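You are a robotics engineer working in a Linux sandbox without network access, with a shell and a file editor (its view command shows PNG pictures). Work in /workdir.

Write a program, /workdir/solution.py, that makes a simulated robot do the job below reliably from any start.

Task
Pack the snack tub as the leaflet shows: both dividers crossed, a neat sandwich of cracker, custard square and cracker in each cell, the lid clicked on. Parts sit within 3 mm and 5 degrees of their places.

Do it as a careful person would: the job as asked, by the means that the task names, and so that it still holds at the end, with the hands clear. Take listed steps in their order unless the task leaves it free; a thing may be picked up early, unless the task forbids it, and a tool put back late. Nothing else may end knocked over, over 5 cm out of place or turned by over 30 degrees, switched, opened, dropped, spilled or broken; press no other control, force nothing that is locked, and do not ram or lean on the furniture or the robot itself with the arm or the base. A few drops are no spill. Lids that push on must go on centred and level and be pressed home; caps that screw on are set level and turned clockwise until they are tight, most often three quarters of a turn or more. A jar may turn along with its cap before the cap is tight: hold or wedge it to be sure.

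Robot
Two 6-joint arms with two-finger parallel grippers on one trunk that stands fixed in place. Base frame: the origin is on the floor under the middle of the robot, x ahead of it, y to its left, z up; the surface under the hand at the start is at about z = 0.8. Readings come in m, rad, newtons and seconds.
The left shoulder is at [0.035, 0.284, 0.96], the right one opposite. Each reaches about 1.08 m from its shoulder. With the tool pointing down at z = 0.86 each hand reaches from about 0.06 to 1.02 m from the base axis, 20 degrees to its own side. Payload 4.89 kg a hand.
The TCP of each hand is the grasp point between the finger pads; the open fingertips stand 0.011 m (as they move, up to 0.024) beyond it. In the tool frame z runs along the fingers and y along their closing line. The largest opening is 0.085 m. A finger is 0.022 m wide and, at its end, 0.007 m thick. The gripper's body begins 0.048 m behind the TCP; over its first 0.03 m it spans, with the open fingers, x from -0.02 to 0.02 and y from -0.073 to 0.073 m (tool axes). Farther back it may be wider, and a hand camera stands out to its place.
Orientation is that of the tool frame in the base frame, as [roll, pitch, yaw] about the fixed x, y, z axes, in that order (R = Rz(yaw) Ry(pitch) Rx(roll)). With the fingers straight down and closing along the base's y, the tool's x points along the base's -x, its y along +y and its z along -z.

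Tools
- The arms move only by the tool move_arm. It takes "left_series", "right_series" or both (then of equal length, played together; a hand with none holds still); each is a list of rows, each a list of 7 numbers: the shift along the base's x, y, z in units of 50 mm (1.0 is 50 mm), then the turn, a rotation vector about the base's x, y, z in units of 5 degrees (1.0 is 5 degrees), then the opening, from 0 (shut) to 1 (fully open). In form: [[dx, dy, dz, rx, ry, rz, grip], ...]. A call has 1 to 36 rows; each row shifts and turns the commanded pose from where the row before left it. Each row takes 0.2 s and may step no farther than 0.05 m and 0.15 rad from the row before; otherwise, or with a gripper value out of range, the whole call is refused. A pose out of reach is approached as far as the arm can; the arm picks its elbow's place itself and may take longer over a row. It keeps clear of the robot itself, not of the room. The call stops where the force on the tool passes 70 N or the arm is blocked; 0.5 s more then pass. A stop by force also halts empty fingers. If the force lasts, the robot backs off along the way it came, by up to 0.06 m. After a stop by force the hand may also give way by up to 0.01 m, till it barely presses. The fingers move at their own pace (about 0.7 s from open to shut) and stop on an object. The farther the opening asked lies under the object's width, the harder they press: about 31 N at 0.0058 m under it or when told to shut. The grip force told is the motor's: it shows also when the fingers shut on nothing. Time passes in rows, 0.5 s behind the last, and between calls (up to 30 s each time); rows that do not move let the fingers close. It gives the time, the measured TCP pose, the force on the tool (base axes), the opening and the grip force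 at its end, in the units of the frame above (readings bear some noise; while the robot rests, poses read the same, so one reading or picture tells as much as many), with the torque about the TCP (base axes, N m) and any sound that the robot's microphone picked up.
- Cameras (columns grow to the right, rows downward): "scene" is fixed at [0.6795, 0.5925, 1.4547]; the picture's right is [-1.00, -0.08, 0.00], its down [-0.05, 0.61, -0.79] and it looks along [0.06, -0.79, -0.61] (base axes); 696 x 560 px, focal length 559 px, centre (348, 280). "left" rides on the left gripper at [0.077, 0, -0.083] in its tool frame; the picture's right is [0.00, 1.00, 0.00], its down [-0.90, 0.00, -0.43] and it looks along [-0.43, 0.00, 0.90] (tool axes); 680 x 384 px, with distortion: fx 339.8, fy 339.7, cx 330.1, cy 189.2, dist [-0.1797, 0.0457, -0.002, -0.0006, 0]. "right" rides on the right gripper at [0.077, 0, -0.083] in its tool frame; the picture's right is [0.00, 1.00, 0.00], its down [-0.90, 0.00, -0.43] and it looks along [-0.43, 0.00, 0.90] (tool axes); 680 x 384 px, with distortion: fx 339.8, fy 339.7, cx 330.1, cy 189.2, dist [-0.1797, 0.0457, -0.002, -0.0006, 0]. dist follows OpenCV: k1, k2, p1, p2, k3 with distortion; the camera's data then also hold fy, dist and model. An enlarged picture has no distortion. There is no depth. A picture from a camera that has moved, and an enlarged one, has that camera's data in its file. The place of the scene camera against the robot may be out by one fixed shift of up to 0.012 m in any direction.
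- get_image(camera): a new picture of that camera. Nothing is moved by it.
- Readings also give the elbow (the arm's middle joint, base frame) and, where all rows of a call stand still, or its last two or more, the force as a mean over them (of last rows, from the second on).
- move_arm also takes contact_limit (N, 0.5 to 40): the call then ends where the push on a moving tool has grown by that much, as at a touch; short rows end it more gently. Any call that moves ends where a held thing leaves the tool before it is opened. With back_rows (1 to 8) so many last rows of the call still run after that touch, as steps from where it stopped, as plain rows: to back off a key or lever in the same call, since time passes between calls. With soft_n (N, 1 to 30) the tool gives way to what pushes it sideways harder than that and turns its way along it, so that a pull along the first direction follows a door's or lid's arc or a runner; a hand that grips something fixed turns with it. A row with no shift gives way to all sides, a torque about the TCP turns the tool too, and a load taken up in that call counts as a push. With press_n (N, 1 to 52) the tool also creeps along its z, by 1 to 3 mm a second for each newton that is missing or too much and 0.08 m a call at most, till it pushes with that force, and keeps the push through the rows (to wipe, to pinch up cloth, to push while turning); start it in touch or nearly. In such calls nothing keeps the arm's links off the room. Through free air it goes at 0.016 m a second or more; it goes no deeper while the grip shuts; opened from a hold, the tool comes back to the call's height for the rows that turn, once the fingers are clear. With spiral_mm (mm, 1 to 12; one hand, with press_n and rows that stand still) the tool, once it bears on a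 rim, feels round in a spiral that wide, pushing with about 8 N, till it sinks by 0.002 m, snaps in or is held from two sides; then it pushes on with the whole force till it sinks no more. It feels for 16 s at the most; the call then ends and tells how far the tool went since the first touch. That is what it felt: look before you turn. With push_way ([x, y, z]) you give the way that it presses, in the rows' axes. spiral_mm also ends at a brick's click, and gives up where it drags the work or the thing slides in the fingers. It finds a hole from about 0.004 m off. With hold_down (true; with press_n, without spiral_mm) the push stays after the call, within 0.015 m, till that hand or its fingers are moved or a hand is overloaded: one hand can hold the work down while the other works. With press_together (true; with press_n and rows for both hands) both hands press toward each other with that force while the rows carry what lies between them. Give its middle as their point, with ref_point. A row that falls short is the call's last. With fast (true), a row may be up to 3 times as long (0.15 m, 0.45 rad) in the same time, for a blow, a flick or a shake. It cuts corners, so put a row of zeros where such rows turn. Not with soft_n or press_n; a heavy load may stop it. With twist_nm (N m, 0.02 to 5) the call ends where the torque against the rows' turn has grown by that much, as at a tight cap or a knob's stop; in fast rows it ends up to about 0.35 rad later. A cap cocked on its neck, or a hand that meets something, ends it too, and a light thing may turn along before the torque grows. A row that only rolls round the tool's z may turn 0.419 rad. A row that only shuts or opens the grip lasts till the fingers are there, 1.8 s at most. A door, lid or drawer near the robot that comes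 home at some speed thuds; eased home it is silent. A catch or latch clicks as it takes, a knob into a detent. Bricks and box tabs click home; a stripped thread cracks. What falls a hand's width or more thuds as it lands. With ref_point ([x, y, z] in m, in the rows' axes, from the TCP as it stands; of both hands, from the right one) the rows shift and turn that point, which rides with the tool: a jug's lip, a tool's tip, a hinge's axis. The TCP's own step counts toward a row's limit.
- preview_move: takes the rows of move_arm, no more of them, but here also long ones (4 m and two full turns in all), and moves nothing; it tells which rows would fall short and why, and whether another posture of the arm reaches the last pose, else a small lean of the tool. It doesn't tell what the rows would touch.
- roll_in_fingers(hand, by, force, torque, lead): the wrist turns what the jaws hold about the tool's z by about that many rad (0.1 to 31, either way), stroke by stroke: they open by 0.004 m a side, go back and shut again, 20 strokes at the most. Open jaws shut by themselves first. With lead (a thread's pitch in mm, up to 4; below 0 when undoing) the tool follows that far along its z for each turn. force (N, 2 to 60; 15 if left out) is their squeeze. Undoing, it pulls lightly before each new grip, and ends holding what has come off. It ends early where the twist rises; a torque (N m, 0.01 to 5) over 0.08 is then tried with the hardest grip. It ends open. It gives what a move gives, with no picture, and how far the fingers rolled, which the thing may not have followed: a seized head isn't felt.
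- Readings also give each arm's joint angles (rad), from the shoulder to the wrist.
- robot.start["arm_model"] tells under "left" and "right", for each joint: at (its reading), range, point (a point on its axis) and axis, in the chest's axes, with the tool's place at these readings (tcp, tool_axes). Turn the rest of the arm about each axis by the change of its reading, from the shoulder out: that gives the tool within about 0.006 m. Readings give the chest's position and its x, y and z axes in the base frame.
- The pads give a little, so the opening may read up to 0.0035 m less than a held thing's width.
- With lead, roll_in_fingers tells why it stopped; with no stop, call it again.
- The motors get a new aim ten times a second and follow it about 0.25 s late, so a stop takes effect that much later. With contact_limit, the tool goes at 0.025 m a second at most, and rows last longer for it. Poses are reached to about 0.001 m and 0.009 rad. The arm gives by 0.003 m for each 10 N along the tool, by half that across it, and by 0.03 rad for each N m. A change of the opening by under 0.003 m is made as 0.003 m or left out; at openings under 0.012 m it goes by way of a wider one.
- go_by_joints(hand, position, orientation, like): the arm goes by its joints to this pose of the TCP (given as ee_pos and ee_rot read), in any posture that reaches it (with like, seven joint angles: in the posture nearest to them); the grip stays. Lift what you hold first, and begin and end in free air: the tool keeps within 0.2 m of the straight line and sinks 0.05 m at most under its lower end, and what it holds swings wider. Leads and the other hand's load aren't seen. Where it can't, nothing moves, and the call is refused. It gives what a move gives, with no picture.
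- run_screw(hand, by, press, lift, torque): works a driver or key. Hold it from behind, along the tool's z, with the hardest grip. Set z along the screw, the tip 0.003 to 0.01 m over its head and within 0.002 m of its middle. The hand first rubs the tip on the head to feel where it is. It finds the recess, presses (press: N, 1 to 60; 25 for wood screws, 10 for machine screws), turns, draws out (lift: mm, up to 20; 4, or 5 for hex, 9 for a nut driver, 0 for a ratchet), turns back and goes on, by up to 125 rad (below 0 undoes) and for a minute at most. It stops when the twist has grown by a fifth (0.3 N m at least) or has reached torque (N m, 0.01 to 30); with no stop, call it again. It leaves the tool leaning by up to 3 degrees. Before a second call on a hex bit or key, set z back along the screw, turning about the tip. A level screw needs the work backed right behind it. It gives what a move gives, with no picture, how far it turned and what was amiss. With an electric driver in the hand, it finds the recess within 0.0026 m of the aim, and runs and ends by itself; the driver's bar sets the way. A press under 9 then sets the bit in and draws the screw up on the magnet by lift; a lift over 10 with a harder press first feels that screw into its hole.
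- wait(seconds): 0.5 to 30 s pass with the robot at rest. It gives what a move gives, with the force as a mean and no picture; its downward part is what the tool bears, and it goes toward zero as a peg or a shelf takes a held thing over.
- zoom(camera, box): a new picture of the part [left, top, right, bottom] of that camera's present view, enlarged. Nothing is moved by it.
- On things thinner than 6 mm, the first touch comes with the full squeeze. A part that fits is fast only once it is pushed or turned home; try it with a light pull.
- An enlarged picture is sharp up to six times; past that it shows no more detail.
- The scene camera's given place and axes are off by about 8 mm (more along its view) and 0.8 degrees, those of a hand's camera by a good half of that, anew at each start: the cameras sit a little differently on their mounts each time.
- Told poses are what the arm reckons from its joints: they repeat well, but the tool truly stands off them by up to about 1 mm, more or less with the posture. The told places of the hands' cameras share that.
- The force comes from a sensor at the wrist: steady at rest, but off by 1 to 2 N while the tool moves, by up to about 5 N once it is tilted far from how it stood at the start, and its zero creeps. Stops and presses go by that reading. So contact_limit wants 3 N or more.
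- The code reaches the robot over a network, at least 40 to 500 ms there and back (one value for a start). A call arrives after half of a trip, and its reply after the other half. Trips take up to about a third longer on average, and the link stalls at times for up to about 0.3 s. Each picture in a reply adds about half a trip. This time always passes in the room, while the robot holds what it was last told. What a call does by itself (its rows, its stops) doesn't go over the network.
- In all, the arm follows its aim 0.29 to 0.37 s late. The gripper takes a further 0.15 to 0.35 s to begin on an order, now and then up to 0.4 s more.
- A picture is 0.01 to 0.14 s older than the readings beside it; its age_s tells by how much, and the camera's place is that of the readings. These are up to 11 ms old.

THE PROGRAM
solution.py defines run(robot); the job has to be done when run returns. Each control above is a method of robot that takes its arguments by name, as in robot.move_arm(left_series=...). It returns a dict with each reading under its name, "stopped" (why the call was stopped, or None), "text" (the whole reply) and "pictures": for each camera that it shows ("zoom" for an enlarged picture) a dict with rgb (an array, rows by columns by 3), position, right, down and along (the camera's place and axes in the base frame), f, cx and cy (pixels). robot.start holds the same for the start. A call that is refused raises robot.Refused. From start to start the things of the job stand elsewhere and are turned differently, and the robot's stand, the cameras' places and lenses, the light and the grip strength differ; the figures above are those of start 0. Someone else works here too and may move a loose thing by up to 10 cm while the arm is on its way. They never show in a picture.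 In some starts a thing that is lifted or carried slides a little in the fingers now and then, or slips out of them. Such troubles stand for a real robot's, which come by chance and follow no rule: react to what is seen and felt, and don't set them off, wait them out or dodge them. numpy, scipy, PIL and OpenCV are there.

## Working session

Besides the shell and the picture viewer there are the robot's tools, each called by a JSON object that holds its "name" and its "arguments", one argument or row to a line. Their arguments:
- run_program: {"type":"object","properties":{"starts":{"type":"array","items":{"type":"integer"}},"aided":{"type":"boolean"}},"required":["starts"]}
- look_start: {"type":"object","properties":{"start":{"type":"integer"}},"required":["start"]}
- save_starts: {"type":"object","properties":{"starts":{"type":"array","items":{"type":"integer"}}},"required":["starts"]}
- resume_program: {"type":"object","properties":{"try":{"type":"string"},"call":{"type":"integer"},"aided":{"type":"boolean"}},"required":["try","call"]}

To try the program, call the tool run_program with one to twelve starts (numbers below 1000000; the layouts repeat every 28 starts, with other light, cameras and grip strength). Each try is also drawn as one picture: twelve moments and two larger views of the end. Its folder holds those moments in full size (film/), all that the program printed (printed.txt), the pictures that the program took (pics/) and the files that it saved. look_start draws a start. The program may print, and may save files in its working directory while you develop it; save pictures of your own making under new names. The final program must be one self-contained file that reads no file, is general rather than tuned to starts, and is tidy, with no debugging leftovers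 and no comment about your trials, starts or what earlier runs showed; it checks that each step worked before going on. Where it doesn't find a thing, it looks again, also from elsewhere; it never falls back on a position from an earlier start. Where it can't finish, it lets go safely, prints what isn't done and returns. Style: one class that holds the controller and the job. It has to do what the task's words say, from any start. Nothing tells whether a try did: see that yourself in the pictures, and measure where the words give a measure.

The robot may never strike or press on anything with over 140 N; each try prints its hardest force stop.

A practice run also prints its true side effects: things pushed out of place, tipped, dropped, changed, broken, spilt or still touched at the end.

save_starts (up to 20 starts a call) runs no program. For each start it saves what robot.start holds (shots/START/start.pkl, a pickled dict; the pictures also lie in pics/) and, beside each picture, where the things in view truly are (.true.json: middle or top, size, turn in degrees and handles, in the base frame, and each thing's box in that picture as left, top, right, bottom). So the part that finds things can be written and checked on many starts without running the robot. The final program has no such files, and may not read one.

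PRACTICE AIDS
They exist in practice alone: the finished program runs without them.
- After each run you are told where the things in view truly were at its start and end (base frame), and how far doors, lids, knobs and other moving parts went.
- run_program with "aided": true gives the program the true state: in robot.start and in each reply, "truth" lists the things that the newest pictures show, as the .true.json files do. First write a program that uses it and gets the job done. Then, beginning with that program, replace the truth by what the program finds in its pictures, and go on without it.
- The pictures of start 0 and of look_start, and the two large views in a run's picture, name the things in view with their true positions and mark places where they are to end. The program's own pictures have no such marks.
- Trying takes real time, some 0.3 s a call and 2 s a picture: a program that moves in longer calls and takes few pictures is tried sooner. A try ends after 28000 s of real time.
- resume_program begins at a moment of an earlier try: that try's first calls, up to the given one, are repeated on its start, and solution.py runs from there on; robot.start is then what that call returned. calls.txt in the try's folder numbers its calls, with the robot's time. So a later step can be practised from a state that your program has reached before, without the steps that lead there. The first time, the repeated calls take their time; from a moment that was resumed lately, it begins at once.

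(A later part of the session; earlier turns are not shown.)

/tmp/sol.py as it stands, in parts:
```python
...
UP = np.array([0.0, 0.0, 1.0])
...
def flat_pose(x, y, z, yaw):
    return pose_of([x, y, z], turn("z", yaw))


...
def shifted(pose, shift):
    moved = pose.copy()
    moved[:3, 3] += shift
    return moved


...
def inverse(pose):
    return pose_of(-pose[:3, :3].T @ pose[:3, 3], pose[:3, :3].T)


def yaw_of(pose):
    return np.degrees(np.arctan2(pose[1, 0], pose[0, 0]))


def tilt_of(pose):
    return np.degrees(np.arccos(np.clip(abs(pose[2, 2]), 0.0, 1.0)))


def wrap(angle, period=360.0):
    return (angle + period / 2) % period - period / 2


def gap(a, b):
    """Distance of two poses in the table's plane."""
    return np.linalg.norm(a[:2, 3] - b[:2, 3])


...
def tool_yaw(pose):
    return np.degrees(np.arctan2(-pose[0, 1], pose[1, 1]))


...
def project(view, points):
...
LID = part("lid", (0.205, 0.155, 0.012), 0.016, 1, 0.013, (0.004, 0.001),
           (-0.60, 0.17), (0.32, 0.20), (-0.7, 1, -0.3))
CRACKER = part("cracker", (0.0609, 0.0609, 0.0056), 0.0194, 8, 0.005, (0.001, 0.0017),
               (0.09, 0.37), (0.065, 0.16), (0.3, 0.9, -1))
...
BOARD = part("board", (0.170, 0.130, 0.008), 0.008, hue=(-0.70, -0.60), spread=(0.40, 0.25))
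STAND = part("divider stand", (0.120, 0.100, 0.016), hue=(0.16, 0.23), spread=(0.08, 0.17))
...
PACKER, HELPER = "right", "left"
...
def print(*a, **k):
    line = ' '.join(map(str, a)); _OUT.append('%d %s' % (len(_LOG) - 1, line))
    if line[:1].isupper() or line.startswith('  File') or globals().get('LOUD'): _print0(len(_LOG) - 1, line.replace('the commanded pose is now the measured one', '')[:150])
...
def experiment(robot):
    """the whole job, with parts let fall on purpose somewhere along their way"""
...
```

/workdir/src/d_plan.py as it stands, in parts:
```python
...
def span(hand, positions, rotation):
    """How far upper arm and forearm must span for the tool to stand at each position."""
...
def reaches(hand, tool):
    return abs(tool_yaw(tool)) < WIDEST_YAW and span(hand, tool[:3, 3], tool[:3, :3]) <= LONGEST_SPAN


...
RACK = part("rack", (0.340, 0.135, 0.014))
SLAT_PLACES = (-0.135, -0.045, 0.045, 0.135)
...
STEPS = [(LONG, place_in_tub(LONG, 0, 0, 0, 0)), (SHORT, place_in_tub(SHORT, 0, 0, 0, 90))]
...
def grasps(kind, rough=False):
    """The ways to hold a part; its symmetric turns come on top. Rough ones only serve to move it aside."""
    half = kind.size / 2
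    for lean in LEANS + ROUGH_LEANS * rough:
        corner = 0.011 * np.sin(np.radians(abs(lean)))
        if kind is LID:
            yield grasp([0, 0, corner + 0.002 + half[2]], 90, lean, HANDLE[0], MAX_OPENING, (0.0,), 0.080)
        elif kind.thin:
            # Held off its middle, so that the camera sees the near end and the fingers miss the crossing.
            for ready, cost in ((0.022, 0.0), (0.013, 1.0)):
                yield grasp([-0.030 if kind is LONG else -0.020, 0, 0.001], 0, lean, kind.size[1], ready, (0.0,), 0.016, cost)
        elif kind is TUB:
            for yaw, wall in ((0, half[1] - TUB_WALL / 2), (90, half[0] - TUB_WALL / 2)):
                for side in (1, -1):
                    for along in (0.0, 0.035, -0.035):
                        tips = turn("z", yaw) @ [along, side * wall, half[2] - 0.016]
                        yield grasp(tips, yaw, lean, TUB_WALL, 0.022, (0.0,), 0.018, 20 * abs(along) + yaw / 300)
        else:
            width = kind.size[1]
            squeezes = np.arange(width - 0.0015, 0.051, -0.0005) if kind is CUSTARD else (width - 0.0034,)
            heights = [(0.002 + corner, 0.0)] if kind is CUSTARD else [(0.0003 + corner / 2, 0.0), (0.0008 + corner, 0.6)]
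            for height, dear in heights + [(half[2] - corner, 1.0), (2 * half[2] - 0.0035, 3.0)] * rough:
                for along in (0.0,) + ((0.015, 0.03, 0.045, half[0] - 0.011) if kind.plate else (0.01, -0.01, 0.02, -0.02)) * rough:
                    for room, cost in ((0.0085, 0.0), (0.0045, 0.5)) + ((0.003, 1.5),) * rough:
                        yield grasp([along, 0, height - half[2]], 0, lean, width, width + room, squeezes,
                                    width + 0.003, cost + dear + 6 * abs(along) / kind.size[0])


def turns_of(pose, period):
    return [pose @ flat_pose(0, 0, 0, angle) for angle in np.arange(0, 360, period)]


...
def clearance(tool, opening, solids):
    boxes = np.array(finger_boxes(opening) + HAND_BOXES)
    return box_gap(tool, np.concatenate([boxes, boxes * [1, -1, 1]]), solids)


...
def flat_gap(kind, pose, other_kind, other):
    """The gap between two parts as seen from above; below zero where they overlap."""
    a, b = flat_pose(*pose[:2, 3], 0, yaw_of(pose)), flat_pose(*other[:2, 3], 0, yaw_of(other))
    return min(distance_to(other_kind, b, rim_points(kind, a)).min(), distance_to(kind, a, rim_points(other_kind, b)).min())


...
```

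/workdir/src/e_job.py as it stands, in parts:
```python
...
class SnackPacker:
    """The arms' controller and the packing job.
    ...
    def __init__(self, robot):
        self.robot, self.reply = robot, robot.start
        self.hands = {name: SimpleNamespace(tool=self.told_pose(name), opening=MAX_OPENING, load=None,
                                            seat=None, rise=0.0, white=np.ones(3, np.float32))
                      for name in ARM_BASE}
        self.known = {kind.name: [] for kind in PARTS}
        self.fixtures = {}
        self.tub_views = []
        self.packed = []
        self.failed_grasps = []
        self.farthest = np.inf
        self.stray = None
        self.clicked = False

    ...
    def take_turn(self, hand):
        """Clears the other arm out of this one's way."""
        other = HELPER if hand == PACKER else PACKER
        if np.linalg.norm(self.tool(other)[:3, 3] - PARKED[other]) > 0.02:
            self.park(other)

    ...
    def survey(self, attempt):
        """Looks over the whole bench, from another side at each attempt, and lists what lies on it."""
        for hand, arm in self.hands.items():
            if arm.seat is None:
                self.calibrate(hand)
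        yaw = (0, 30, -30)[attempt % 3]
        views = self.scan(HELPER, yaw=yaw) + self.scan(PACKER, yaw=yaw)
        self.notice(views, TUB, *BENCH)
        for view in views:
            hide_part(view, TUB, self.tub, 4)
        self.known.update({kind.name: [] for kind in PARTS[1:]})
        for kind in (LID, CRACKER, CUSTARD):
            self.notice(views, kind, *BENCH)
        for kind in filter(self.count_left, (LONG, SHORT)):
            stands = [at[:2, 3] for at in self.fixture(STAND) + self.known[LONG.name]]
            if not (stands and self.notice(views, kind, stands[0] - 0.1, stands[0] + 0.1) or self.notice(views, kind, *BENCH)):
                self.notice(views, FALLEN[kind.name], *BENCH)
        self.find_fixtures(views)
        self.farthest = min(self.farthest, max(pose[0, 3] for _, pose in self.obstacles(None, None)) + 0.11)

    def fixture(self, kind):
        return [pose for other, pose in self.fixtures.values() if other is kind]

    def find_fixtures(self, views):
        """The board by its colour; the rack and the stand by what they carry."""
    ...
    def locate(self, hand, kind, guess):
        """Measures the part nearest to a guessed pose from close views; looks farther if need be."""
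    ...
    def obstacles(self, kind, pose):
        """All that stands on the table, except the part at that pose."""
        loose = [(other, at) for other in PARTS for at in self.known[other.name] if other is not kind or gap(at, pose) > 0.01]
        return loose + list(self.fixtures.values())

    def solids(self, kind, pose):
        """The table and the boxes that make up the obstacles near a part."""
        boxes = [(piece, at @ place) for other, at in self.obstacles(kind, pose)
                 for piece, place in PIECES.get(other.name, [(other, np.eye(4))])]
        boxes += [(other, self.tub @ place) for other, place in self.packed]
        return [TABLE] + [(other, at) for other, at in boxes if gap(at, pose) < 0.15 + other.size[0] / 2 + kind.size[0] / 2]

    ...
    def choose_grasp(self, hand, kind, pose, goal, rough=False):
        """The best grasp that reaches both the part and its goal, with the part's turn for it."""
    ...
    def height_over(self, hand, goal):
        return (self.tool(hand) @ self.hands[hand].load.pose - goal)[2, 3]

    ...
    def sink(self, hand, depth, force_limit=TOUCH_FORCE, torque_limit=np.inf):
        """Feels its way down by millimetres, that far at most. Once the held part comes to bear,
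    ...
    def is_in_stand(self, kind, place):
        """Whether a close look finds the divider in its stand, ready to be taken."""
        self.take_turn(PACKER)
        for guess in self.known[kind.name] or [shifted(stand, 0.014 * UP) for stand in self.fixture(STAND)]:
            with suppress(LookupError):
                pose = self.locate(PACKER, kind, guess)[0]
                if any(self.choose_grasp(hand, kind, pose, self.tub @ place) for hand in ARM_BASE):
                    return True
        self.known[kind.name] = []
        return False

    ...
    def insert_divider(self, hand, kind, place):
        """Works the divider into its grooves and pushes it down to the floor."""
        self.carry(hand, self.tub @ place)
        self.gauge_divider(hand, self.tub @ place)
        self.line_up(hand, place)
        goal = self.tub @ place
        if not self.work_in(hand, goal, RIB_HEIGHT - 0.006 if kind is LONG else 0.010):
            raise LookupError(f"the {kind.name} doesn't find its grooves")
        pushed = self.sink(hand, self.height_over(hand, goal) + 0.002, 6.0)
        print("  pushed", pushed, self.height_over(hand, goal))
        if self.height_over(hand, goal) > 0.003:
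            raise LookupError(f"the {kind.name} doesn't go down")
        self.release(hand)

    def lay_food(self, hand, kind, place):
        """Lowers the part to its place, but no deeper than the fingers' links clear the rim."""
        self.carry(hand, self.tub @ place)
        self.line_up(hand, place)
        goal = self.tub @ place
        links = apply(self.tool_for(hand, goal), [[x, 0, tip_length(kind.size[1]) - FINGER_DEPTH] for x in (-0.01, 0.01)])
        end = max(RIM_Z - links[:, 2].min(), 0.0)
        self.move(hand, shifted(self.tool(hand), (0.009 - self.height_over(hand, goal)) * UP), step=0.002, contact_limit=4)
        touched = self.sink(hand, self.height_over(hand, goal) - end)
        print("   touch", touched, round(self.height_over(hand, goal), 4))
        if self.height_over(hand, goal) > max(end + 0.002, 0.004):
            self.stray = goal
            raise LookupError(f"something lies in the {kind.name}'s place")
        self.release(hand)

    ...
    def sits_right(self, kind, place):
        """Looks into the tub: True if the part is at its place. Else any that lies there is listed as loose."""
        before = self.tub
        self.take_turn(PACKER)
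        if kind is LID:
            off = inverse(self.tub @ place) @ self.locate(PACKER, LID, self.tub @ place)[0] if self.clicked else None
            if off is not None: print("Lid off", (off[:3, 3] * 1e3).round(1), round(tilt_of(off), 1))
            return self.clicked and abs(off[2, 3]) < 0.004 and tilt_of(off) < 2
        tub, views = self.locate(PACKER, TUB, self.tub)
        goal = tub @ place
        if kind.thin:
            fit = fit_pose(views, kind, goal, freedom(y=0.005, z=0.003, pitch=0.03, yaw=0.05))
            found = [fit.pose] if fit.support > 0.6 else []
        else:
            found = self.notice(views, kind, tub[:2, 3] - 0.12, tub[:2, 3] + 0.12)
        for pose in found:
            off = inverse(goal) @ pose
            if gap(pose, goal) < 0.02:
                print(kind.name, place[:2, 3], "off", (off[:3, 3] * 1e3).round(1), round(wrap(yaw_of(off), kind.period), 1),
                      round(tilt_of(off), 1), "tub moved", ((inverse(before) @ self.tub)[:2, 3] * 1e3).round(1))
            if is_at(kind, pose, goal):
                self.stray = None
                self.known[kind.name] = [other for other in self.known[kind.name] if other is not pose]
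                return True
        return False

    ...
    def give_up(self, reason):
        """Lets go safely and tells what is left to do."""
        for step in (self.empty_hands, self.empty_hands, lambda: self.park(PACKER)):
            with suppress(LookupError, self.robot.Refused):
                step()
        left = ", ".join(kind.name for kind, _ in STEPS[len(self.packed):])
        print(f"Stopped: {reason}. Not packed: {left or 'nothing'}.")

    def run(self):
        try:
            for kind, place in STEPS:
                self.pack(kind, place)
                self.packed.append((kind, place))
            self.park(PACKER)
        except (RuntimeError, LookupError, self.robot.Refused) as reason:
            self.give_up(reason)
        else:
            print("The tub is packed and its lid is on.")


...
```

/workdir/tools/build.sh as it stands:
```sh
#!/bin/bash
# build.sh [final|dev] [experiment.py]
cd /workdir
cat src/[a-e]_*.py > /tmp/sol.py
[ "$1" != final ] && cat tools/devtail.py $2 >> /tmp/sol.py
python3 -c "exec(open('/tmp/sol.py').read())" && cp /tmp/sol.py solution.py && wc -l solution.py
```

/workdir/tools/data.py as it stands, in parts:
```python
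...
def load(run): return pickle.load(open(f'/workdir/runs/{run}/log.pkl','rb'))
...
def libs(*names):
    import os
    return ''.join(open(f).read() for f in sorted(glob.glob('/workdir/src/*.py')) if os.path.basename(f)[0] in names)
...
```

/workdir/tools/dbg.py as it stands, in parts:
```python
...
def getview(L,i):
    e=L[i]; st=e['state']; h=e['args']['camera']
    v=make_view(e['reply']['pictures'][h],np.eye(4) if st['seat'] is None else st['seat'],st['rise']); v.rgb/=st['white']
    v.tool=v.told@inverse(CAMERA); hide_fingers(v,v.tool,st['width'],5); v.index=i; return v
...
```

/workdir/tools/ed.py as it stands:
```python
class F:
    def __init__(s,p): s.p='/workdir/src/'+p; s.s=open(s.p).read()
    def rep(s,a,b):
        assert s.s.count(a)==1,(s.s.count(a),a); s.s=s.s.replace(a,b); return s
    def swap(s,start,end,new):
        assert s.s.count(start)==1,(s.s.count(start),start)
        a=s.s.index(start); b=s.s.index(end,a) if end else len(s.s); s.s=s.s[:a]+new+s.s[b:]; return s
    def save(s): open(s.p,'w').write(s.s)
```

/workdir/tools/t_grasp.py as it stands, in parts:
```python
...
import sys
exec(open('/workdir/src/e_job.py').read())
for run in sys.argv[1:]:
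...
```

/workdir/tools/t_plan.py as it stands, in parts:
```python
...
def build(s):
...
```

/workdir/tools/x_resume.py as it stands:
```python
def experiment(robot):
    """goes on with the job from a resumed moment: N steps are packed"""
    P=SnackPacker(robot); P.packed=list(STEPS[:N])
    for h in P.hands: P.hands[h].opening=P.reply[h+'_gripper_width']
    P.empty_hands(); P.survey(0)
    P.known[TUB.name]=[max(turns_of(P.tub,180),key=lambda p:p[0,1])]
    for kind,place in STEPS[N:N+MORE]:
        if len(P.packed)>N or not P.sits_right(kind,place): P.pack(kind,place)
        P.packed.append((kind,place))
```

```bash
cd /workdir/tools; python3 - <<'E'
from dbg import *
from PIL import Image
import cv2
tiles=[]
for run in ('047_start15','047_start17'):
    L=load(run); n=0
    for i,e in enumerate(L):
        T=[t for t in e['reply'].get('truth') or [] if t['tilt']>140 and t['name']=='plain cracker']
        if T and 'state' in e and 'locate' in e['stack'] and n<2:
            v=getview(L,i); p=project(v,np.array([T[0]['centre']]))[0]
            if 100<p[0]<580 and 70<p[1]<280:
                print(run,i,T[0]['centre'],T[0]['tilt']); n+=1
                im=np.clip(v.rgb,0,255).astype(np.uint8).copy(); cv2.circle(im,tuple(p.astype(int)),2,(255,0,0),-1); tiles.append(im)
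while len(tiles)<4: tiles.append(tiles[0]*0)
Image.fromarray(np.vstack([np.hstack(tiles[:2]),np.hstack(tiles[2:4])])).save('../view/a.png')
E
```

```text
047_start15 449 [0.785, -0.069, 0.813] 168
047_start15 455 [0.785, -0.069, 0.813] 168
047_start17 666 [0.855, -0.22, 0.822] 150
047_start17 668 [0.855, -0.22, 0.822] 150
```

View /workdir/view/a.png

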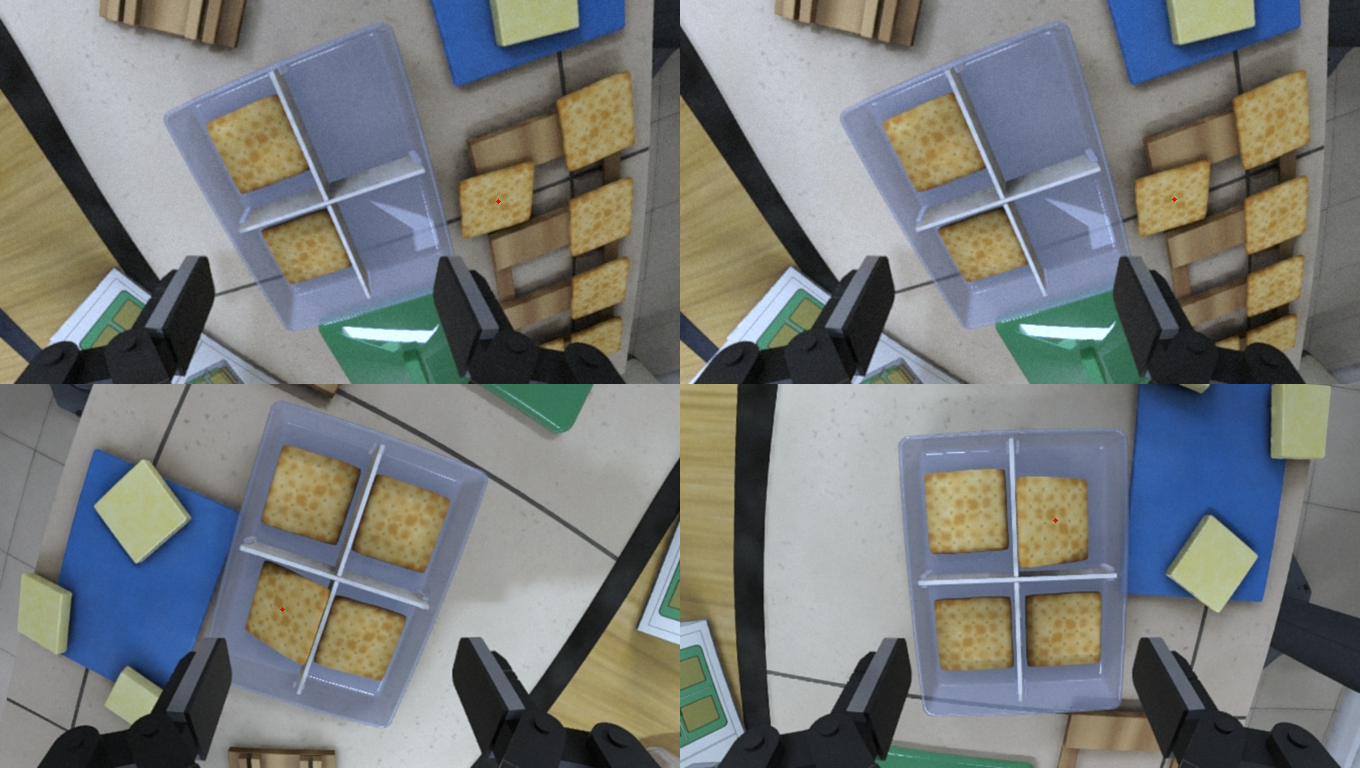

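```bash
cd /workdir/tools; (echo "N=11; MORE=1"; cat x_resume.py) > /tmp/x.py; ./build.sh dev /tmp/x.py
```

```text
1932 solution.py
```

{"name": "resume_program", "arguments": {
  "try": "047_start14",
  "call": 1021,
  "aided": true
}}

```text
start 14: the program ran to its end; ended at 2209 s after 180 calls; force stops 0; side effects: none; picture: runs/048_start14/film.png
truly, at the start (base frame, m): snack tub middle [0.861, -0.228, 0.823], turned 166.0 degrees; long divider middle [0.868, -0.435, 0.823], turned -72.0 degrees; short divider middle [0.815, -0.453, 0.823], turned -72.0 degrees; plain cracker middle [0.612, 0.136, 0.817], turned -90.0 degrees; plain cracker middle [0.682, 0.134, 0.817], turned -90.0 degrees; custard square middle [0.676, -0.512, 0.805], turned -45.0 degrees; plain cracker middle [0.61, 0.046, 0.817], turned -92.0 degrees; plain cracker middle [0.68, 0.044, 0.817], turned -94.0 degrees; custard square middle [0.671, -0.351, 0.813], turned -89.0 degrees; plain cracker middle [0.608, -0.044, 0.817], turned -92.0 degrees; plain cracker middle [0.678, -0.046, 0.817], turned -94.0 degrees; custard square middle [0.637, -0.231, 0.813], turned -19.0 degrees; plain cracker middle [0.606, -0.134, 0.817], turned -89.0 degrees; plain cracker middle [0.676, -0.136, 0.817], turned -91.0 degrees; custard square middle [0.574, -0.464, 0.805], turned -117.0 degrees; snack tub lid middle [0.825, 0.081, 0.814], turned 94.0 degrees
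truly, at the end (base frame, m): snack tub middle [0.858, -0.228, 0.823], turned 166.0 degrees; long divider middle [0.858, -0.228, 0.819], turned -14.0 degrees; short divider middle [0.858, -0.228, 0.819], turned -104.0 degrees; plain cracker middle [0.612, 0.136, 0.817], turned -90.0 degrees; plain cracker middle [0.682, 0.134, 0.817], turned -90.0 degrees; custard square middle [0.803, -0.25, 0.815], turned -104.0 degrees; plain cracker middle [0.915, -0.206, 0.823], turned -15.0 degrees; plain cracker middle [0.82, -0.181, 0.823], turned -14.0 degrees; custard square middle [0.82, -0.181, 0.815], turned -104.0 degrees; plain cracker middle [0.896, -0.276, 0.807], turned -14.0 degrees; plain cracker middle [0.914, -0.202, 0.807], turned -104.0 degrees; custard square middle [0.914, -0.201, 0.815], turned -15.0 degrees; plain cracker middle [0.804, -0.252, 0.807], turned -14.0 degrees; plain cracker middle [0.82, -0.181, 0.807], turned -14.0 degrees; custard square middle [0.896, -0.274, 0.815], turned -104.0 degrees; snack tub lid middle [0.825, 0.081, 0.814], turned 94.0 degrees
84 Nudge cracker False [-1.   4.5 -0. ] 0 0
115 Nudge cracker False [ 0.4 -1.3 -0. ] 0 0
136 Nudge cracker False [-0.2  0.4 -0. ] 0 0
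159 Nudge cracker False [ 0.7 -0.6 -0. ] 0 0
  File "solution.py", line 1718, in fetch
  File "solution.py", line 1646, in sort_out
RuntimeError: a cracker is stuck in the tub
```

```bash
cd /workdir/tools; (echo "N=5; MORE=1"; cat x_resume.py) > /tmp/x.py; ./build.sh dev /tmp/x.py
```

```text
1932 solution.py
```

{"name": "resume_program", "arguments": {
  "try": "047_start17",
  "call": 542,
  "aided": true
}}

```text
start 17: the program ran to its end; ended at 1540 s after 223 calls; force stops 0; side effects: none; picture: runs/049_start17/film.png
truly, at the start (base frame, m): snack tub middle [0.923, -0.156, 0.823], turned -97.0 degrees; long divider middle [0.961, -0.394, 0.823], turned -63.0 degrees; short divider middle [0.911, -0.419, 0.823], turned -63.0 degrees; plain cracker middle [0.718, 0.225, 0.817], turned -89.0 degrees; plain cracker middle [0.788, 0.224, 0.817], turned -89.0 degrees; custard square middle [0.805, -0.453, 0.805], turned 91.0 degrees; plain cracker middle [0.717, 0.135, 0.817], turned -91.0 degrees; plain cracker middle [0.787, 0.134, 0.817], turned -93.0 degrees; custard square middle [0.776, -0.364, 0.813], turned 168.0 degrees; plain cracker middle [0.717, 0.045, 0.817], turned -91.0 degrees; plain cracker middle [0.787, 0.044, 0.817], turned -93.0 degrees; custard square middle [0.722, -0.203, 0.813], turned 153.0 degrees; plain cracker middle [0.716, -0.045, 0.817], turned -88.0 degrees; plain cracker middle [0.786, -0.046, 0.817], turned -90.0 degrees; custard square middle [0.662, -0.327, 0.813], turned -80.0 degrees; snack tub lid middle [0.915, 0.103, 0.814], turned -90.0 degrees
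truly, at the end (base frame, m): 
138 Looking again: the cracker doesn't come into line with the tub.
178 Nudge cracker False [ -0.1 -11.4  -0. ] 0 0
```

```bash
cd /workdir/tools; ls ../runs | tail -4; cat ../runs/048_start14/out.txt | cut -c1-150; echo; cat ../runs/049_start17/out.txt | cut -c1-150
```

```text
047_start16
047_start17
048_start14
049_start17
72 cracker [0.0485 0.036 ] off [ 0.4 -3.7 -5.6] -3.4 11.1 tub moved [ 0. -0.]
82   fallen? cracker (array([ 0.9152, -0.2097,  0.8217]), 0, np.float64(0.77))
84 Nudge cracker False [-1.   4.5 -0. ] 0 0
115 Nudge cracker False [ 0.4 -1.3 -0. ] 0 0
136 Nudge cracker False [-0.2  0.4 -0. ] 0 0
159 Nudge cracker False [ 0.7 -0.6 -0. ] 0 0

138 Looking again: the cracker doesn't come into line with the tub.
172 cracker [ 0.0485 -0.036 ] off [ 2.2 11.2  0.7] -0.2 0.0 tub moved [0.1 0. ]
178 Nudge cracker False [ -0.1 -11.4  -0. ] 0 0
223 cracker [ 0.0485 -0.036 ] off [-0.5  1.   1.4] -0.3 0.0 tub moved [1.2 0. ]
```

```bash
cd /workdir/tools; cat > t_x.py <<'E'
from dbg import *
exec(libs('e'))
L=load('048_start14')
i=max(j for j,e in enumerate(L) if 'state' in e)
st=L[i]['state']
P=SnackPacker(SimpleNamespace(start=L[i-1]['reply']))
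P.known={k:list(v) for k,v in st['known'].items()}
K={k.name:k for k in (RACK,BOARD,STAND)}
P.fixtures={k:(K[k],p) for k,p in st['fixtures']}; P.packed=list(STEPS[:11])
print([(k,p[:3,3].round(3),round(yaw_of(p))) for k,p in st['fixtures']])
pose=[n for n in L[i]['notes'] if n['by']=='locate'][-1]['pose']; kind=CRACKER
print(pose[:3,3],[p[:3,3].round(3) for p in P.known['cracker']])
others=[(o,a) for o,a in P.obstacles(kind,pose) if o is not RACK]
height=(RACK.size[2]+kind.size[2])/2
spots=[flat_pose(x,y,height,90) for x in SLAT_PLACES[:3] for y in (0.035,-0.035)]
goals=[max(turns_of(r,180),key=lambda at:at[1,0])@s for r in P.fixture(RACK) for s in spots]
for g in goals:
    print(g[:3,3].round(3),round(min(flat_gap(kind,g,o,a) for o,a in others),4),P.choose_grasp('right',kind,pose,g,rough=True) is not None)
sol=P.solids(kind,pose)
for hold in list(grasps(kind))[::2]:
    for s in turns_of(pose,90):
        t=s@hold.tool
        print(round(hold.cost,2),round(tool_yaw(t)),reaches('right',shifted(t,0.012*UP)),round(span('right',t[:3,3]+0.012*UP,t[:3,:3]),3),[(o.name,round(clearance(t,hold.ready,[(o,a)])*1e3,1)) for o,a in sol if clearance(t,hold.ready,[(o,a)])<0])
E
python3 t_x.py | head -40
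```

```text
[('board', array([ 0.635, -0.306,  0.804]), 91)]
[ 0.9148 -0.2061  0.8221] [array([ 0.913, -0.205,  0.822]), array([0.612, 0.136, 0.816]), array([0.682, 0.134, 0.816])]
0.0 76 True 0.782 [('wall', np.float64(-2.3)), ('short divider', np.float64(-0.4))]
0.0 166 False 0.782 [('wall', np.float64(-3.4)), ('long divider', np.float64(-2.1))]
0.0 -104 True 0.782 [('wall', np.float64(-2.3)), ('short divider', np.float64(-0.4))]
0.0 -14 True 0.782 [('wall', np.float64(-3.4)), ('long divider', np.float64(-2.1))]
0.6 76 True 0.782 [('wall', np.float64(-2.3)), ('short divider', np.float64(-0.4))]
0.6 166 False 0.782 [('wall', np.float64(-3.4)), ('long divider', np.float64(-2.1))]
0.6 -104 True 0.782 [('wall', np.float64(-2.3)), ('short divider', np.float64(-0.4))]
0.6 -14 True 0.782 [('wall', np.float64(-3.4)), ('long divider', np.float64(-2.1))]
0.5 76 True 0.771 [('wall', np.float64(-2.3)), ('short divider', np.float64(-0.4))]
0.5 166 False 0.804 [('wall', np.float64(-3.4)), ('long divider', np.float64(-2.1))]
0.5 -104 True 0.794 [('wall', np.float64(-2.3)), ('short divider', np.float64(-0.3))]
0.5 -14 True 0.761 [('wall', np.float64(-3.4)), ('long divider', np.float64(-2.1))]
1.1 76 True 0.771 [('wall', np.float64(-2.3)), ('short divider', np.float64(-0.4))]
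1.1 166 False 0.804 [('wall', np.float64(-3.4)), ('long divider', np.float64(-2.1))]
1.1 -104 True 0.794 [('wall', np.float64(-2.3)), ('short divider', np.float64(-0.3))]
1.1 -14 True 0.761 [('wall', np.float64(-3.4)), ('long divider', np.float64(-2.1))]
1.0 76 True 0.76 [('wall', np.float64(-2.3)), ('short divider', np.float64(-0.4))]
1.0 166 False 0.826 [('wall', np.float64(-3.4)), ('long divider', np.float64(-2.1))]
1.0 -104 True 0.805 [('wall', np.float64(-2.3)), ('short divider', np.float64(-0.3))]
1.0 -14 True 0.741 [('wall', np.float64(-3.4)), ('long divider', np.float64(-2.1))]
1.6 76 True 0.761 [('wall', np.float64(-2.3)), ('short divider', np.float64(-0.4))]
1.6 166 False 0.826 [('wall', np.float64(-3.4)), ('long divider', np.float64(-2.1))]
1.6 -104 True 0.806 [('wall', np.float64(-2.3)), ('short divider', np.float64(-0.3))]
1.6 -14 True 0.741 [('wall', np.float64(-3.4)), ('long divider', np.float64(-2.1))]
1.5 76 True 0.75 [('wall', np.float64(-2.3)), ('short divider', np.float64(-0.4))]
1.5 166 False 0.848 [('wall', np.float64(-3.4)), ('long divider', np.float64(-2.1))]
1.5 -104 False 0.817 [('wall', np.float64(-2.3)), ('short divider', np.float64(-0.3))]
1.5 -14 True 0.721 [('wall', np.float64(-3.4)), ('long divider', np.float64(-2.1))]
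2.1 76 True 0.75 [('wall', np.float64(-2.3)), ('short divider', np.float64(-0.4))]
2.1 166 False 0.848 [('wall', np.float64(-3.4)), ('long divider', np.float64(-2.1))]
2.1 -104 False 0.818 [('wall', np.float64(-2.3)), ('short divider', np.float64(-0.3))]
2.1 -14 True 0.722 [('wall', np.float64(-3.4)), ('long divider', np.float64(-2.1))]
2.0 76 True 0.74 [('wall', np.float64(-2.3)), ('short divider', np.float64(-0.4))]
2.0 166 False 0.87 [('wall', np.float64(-3.4)), ('long divider', np.float64(-2.1))]
2.0 -104 False 0.829 [('wall', np.float64(-2.3)), ('short divider', np.float64(-0.3))]
2.0 -14 True 0.703 [('wall', np.float64(-3.4)), ('long divider', np.float64(-2.1))]
2.6 76 True 0.741 [('wall', np.float64(-2.3)), ('short divider', np.float64(-0.4))]
2.6 166 False 0.87 [('wall', np.float64(-3.4)), ('long divider', np.float64(-2.1))]
```

```bash
cd /workdir/tools; sed -i "s/048_start14/047_start14/" t_x.py; python3 t_x.py | head -8; sed -i 's/ + ((0.003, 1.5),) \* rough:/ + ((0.003, 1.5),) * 0:/' ../src/d_plan.py; echo without; python3 t_x.py | sed -n 3,8p; sed -i 's/ + ((0.003, 1.5),) \* 0:/ + ((0.003, 1.5),) * rough:/' ../src/d_plan.py; grep -n "0.003, 1.5" ../src/d_plan.py
cat > /tmp/e13.py <<'E'
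from ed import F
F('e_job.py').rep('''        self.find_fixtures(views)
''','''        self.find_fixtures(views)
        if attempt < 2 and not self.packed and not self.fixture(RACK):
            raise LookupError("the rack is not in sight")
''').save()
E
PYTHONPATH=. python3 /tmp/e13.py
(echo "N=11; MORE=1"; sed 's/    P.empty_hands(); P.survey(0)/    P.empty_hands(); P.survey(0); P.fixtures[RACK.name]=RACK,flat_pose(0.644,0.0,0.807,89)/' x_resume.py) > /tmp/x.py; ./build.sh dev /tmp/x.py
```

```text
[('board', array([ 0.635, -0.307,  0.804]), 91), ('rack', array([ 0.644, -0.   ,  0.807]), 89), ('divider stand', array([ 0.842, -0.444,  0.808]), 108)]
[ 0.9129 -0.2034  0.8225] [array([ 0.915, -0.21 ,  0.822]), array([0.682, 0.134, 0.817]), array([0.612, 0.136, 0.817])]
[ 0.605 -0.134  0.817] 0.0565 True
[ 0.675 -0.136  0.817] 0.0534 True
[ 0.608 -0.044  0.817] 0.1146 True
[ 0.678 -0.046  0.817] 0.0449 True
[0.61  0.046 0.817] 0.0283 True
[0.68  0.044 0.817] 0.0286 True
without
[ 0.605 -0.134  0.817] 0.0565 False
[ 0.675 -0.136  0.817] 0.0534 False
[ 0.608 -0.044  0.817] 0.1146 False
[ 0.678 -0.046  0.817] 0.0449 False
[0.61  0.046 0.817] 0.0283 False
[0.68  0.044 0.817] 0.0286 False
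117:                    for room, cost in ((0.0085, 0.0), (0.0045, 0.5)) + ((0.003, 1.5),) * rough:
1934 solution.py
```

{"name": "resume_program", "arguments": {
  "try": "047_start14",
  "call": 1021,
  "aided": true
}}

```text
start 14: the program ran to its end; ended at 2328 s after 249 calls; force stops 0; side effects: none; picture: runs/050_start14/film.png
truly, at the start (base frame, m): snack tub middle [0.861, -0.228, 0.823], turned 166.0 degrees; long divider middle [0.868, -0.435, 0.823], turned -72.0 degrees; short divider middle [0.815, -0.453, 0.823], turned -72.0 degrees; plain cracker middle [0.612, 0.136, 0.817], turned -90.0 degrees; plain cracker middle [0.682, 0.134, 0.817], turned -90.0 degrees; custard square middle [0.676, -0.512, 0.805], turned -45.0 degrees; plain cracker middle [0.61, 0.046, 0.817], turned -92.0 degrees; plain cracker middle [0.68, 0.044, 0.817], turned -94.0 degrees; custard square middle [0.671, -0.351, 0.813], turned -89.0 degrees; plain cracker middle [0.608, -0.044, 0.817], turned -92.0 degrees; plain cracker middle [0.678, -0.046, 0.817], turned -94.0 degrees; custard square middle [0.637, -0.231, 0.813], turned -19.0 degrees; plain cracker middle [0.606, -0.134, 0.817], turned -89.0 degrees; plain cracker middle [0.676, -0.136, 0.817], turned -91.0 degrees; custard square middle [0.574, -0.464, 0.805], turned -117.0 degrees; snack tub lid middle [0.825, 0.081, 0.814], turned 94.0 degrees
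truly, at the end (base frame, m): snack tub middle [0.858, -0.228, 0.823], turned 166.0 degrees; long divider middle [0.858, -0.229, 0.819], turned -14.0 degrees; short divider middle [0.858, -0.229, 0.819], turned -104.0 degrees; plain cracker middle [0.612, 0.136, 0.817], turned -90.0 degrees; plain cracker middle [0.682, 0.134, 0.817], turned -90.0 degrees; custard square middle [0.803, -0.25, 0.815], turned -104.0 degrees; plain cracker middle [0.914, -0.205, 0.823], turned -104.0 degrees; plain cracker middle [0.82, -0.181, 0.823], turned -14.0 degrees; custard square middle [0.82, -0.181, 0.815], turned -104.0 degrees; plain cracker middle [0.896, -0.276, 0.807], turned -14.0 degrees; plain cracker middle [0.915, -0.207, 0.807], turned -104.0 degrees; custard square middle [0.915, -0.205, 0.815], turned -14.0 degrees; plain cracker middle [0.804, -0.252, 0.807], turned -14.0 degrees; plain cracker middle [0.82, -0.182, 0.807], turned -14.0 degrees; custard square middle [0.896, -0.274, 0.815], turned -104.0 degrees; snack tub lid middle [0.825, 0.081, 0.814], turned 94.0 degrees
84 Nudge cracker False [-1.4  4.7 -0. ] 0 0
138 Stack custard square [ 5.5  3.3 -0.4]
140 Nudge custard square False [ 1.9 -6.1 -0. ] 0 0
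175 Stack custard square [-0.4  0.2  0.1]
179 Looking again: the cracker doesn't sit right.
```

```bash
cd /workdir/tools; cat > /tmp/e14.py <<'E'
from ed import F
import re
f=F('e_job.py')
f.rep('''        before = self.tub
        self.take_turn(PACKER)
        if kind is LID:
            off = inverse(self.tub @ place) @ self.locate(PACKER, LID, self.tub @ place)[0] if self.clicked else None
            if off is not None: print("Lid off", (off[:3, 3] * 1e3).round(1), round(tilt_of(off), 1))
            return self.clicked and abs(off[2, 3]) < 0.004 and tilt_of(off) < 2
''','''        self.take_turn(PACKER)
        if kind is LID:
            if not self.clicked:
                return False
            off = inverse(self.tub @ place) @ self.locate(PACKER, LID, self.tub @ place)[0]
            print("Lid off", (off[:3, 3] * 1e3).round(1), round(tilt_of(off), 1))
            return abs(off[2, 3]) < 0.004 and tilt_of(off) < 2
''')
f.rep('''            off = inverse(goal) @ pose
            if gap(pose, goal) < 0.02:
                print(kind.name, place[:2, 3], "off", (off[:3, 3] * 1e3).round(1), round(wrap(yaw_of(off), kind.period), 1),
                      round(tilt_of(off), 1), "tub moved", ((inverse(before) @ self.tub)[:2, 3] * 1e3).round(1))
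''','''            if gap(pose, goal) < 0.02: print(kind.name, place[:2, 3], "off", ((inverse(goal) @ pose)[:3, 3] * 1e3).round(1), round(wrap(yaw_of(inverse(goal) @ pose), kind.period), 1), round(tilt_of(pose), 1))
''')
f.rep('''        pushed = self.sink(hand, self.height_over(hand, goal) + 0.002, 6.0)
        print("  pushed", pushed, self''','''        self.sink(hand, self.height_over(hand, goal) + 0.002, 6.0)
        print("  pushed", self''')
f.rep('''        touched = self.sink(hand, self.height_over(hand, goal) - end)
        print("   touch", touched, round''','''        self.sink(hand, self.height_over(hand, goal) - end)
        print("   touch", round''')
keep=('Looking again','Stopped:','The tub is packed')
f.s='\n'.join(l+'  # DBG' if 'print(' in l and not any(k in l for k in keep) else l for l in f.s.split('\n'))
f.save()
E
PYTHONPATH=. python3 /tmp/e14.py; grep -c DBG ../src/e_job.py
cat > build.sh <<'E'
#!/bin/bash
# build.sh [final|dev] [experiment.py]
cd /workdir
if [ "$1" = final ]; then cat src/[a-e]_*.py | grep -v '# DBG$' > /tmp/sol.py
else cat src/[a-e]_*.py tools/devtail.py $2 > /tmp/sol.py; fi
python3 -c "exec(open('/tmp/sol.py').read())" && cp /tmp/sol.py solution.py && wc -l solution.py
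E
./build.sh final; grep -n "print\|truth" ../solution.py | grep -v footprint; grep -n "footprint.*DBG" ../src/*.py; python3 -m pyflakes ../solution.py 2>&1 | head
```

```text
18
1067:                print("   slid?", kind.name, ((inverse(pose) @ slid.pose)[:3, 3] * 1e3).round(1), round(slid.strength, 2))
1226:        print("  fallen?", kind.name, fit and (fit.pose[:3, 3].round(4), round(tilt_of(fit.pose)), round(fit.support, 2)))
1431:            print("  caught at", round(height, 4), round(force, 1), round(torque, 3), (aim * 1e3).round(1))
1516:        print("Drag clear", (twist[:2] * 1e3).round(), round(np.degrees(twist[5])))
1546:        print("Nudge", kind.name, pushes, (shift * 1e3).round(1), round(swing), round(tilt_of(pose)))
1653:            print("Stack", under.name, ((inverse(tub @ place) @ pose)[:3, 3] * 1e3).round(1))
1685:            print("Fallen", pose[:3, 3].round(4), round(yaw_of(pose)), round(tilt_of(pose)), top, [(t["centre"], t["yaw"], t["tilt"]) for t in self.reply.get("truth") or [] if t["name"] == kind.name])
1738:        print("   sags", np.round(sags, 4))
1752:        print("  pushed", pushed, self.height_over(hand, goal))
1766:        print("   touch", touched, round(self.height_over(hand, goal), 4))
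1787:        print("   pressed", force, self.reply.get("heard"))
1790:        print("   weight", weight)
1803:            if off is not None: print("Lid off", (off[:3, 3] * 1e3).round(1), round(tilt_of(off), 1))
1815:                print(kind.name, place[:2, 3], "off", (off[:3, 3] * 1e3).round(1), round(wrap(yaw_of(off), kind.period), 1),
1849:                print(f"Looking again: the {kind.name} doesn't sit right.")
1851:                print(f"Looking again: {trouble}.")
1860:        print(f"Stopped: {reason}. Not packed: {left or 'nothing'}.")
1871:            print("The tub is packed and its lid is on.")
1881:_print0, _OUT = print, []
1882:def print(*a, **k):
1884:    if line[:1].isupper() or line.startswith('  File') or globals().get('LOUD'): _print0(len(_LOG) - 1, line.replace('the commanded pose is now the measured one', '')[:150])
1921:        _print0(*[l for l in _tb.format_exc().splitlines() if l.startswith("  File") or not l.startswith(" ")][-3:], sep="\n")
../src/e_job.py:260:            box_round(RACK, np.concatenate([footprint(CRACKER, pose) for pose in racked]))  # DBG
../src/e_job.py:261:        dividers = [footprint(kind, pose) for kind in (LONG, SHORT) for pose in self.known[kind.name]]  # DBG
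../src/e_job.py:658:        ground = cv2.convexHull(np.float32(np.concatenate([footprint(kind, pose) for kind, pose in obstacles + [(TUB, tub)]])))  # DBG
../src/e_job.py:669:            if all(cv2.pointPolygonTest(ground, tuple(corner), True) > -0.01 for corner in footprint(TUB, goal)) \  # DBG
python3.13: No module named pyflakesTraceback (most recent call last):
  File "<string>", line 1, in <module>
    exec(open('/tmp/sol.py').read())
    ~~~~^^^^^^^^^^^^^^^^^^^^^^^^^^^^
  File "<string>", line 1163
    if dividers and not self.fixture(STAND):
    ^^
IndentationError: expected an indented block after 'if' statement on line 1162
```

```bash
cd /workdir/tools; sed -i '/footprint(/s/  # DBG$//' ../src/e_job.py; grep -c DBG ../src/e_job.py; grep DBG ../src/e_job.py | cut -c1-60; ./build.sh final; grep -n "[ :]print(\|truth" ../solution.py; awk 'length>130' ../solution.py | wc -l; ./build.sh dev
```

```text
14
                print("   slid?", kind.name, ((inverse(pose)
        print("  fallen?", kind.name, fit and (fit.pose[:3, 
            print("  caught at", round(height, 4), round(for
        print("Drag clear", (twist[:2] * 1e3).round(), round
        print("Nudge", kind.name, pushes, (shift * 1e3).roun
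            print("Stack", under.name, ((inverse(tub @ place
            print("Fallen", pose[:3, 3].round(4), round(yaw_
        print("   sags", np.round(sags, 4))  # DBG
        print("  pushed", self.height_over(hand, goal))  # D
        print("   touch", round(self.height_over(hand, goal)
        print("   pressed", force, self.reply.get("heard")) 
        print("   weight", weight)  # DBG
            print("Lid off", (off[:3, 3] * 1e3).round(1), ro
            if gap(pose, goal) < 0.02: print(kind.name, plac
1859 solution.py
1833:                print(f"Looking again: the {kind.name} doesn't sit right.")
1835:                print(f"Looking again: {trouble}.")
1844:        print(f"Stopped: {reason}. Not packed: {left or 'nothing'}.")
1855:            print("The tub is packed and its lid is on.")
4
1922 solution.py
```

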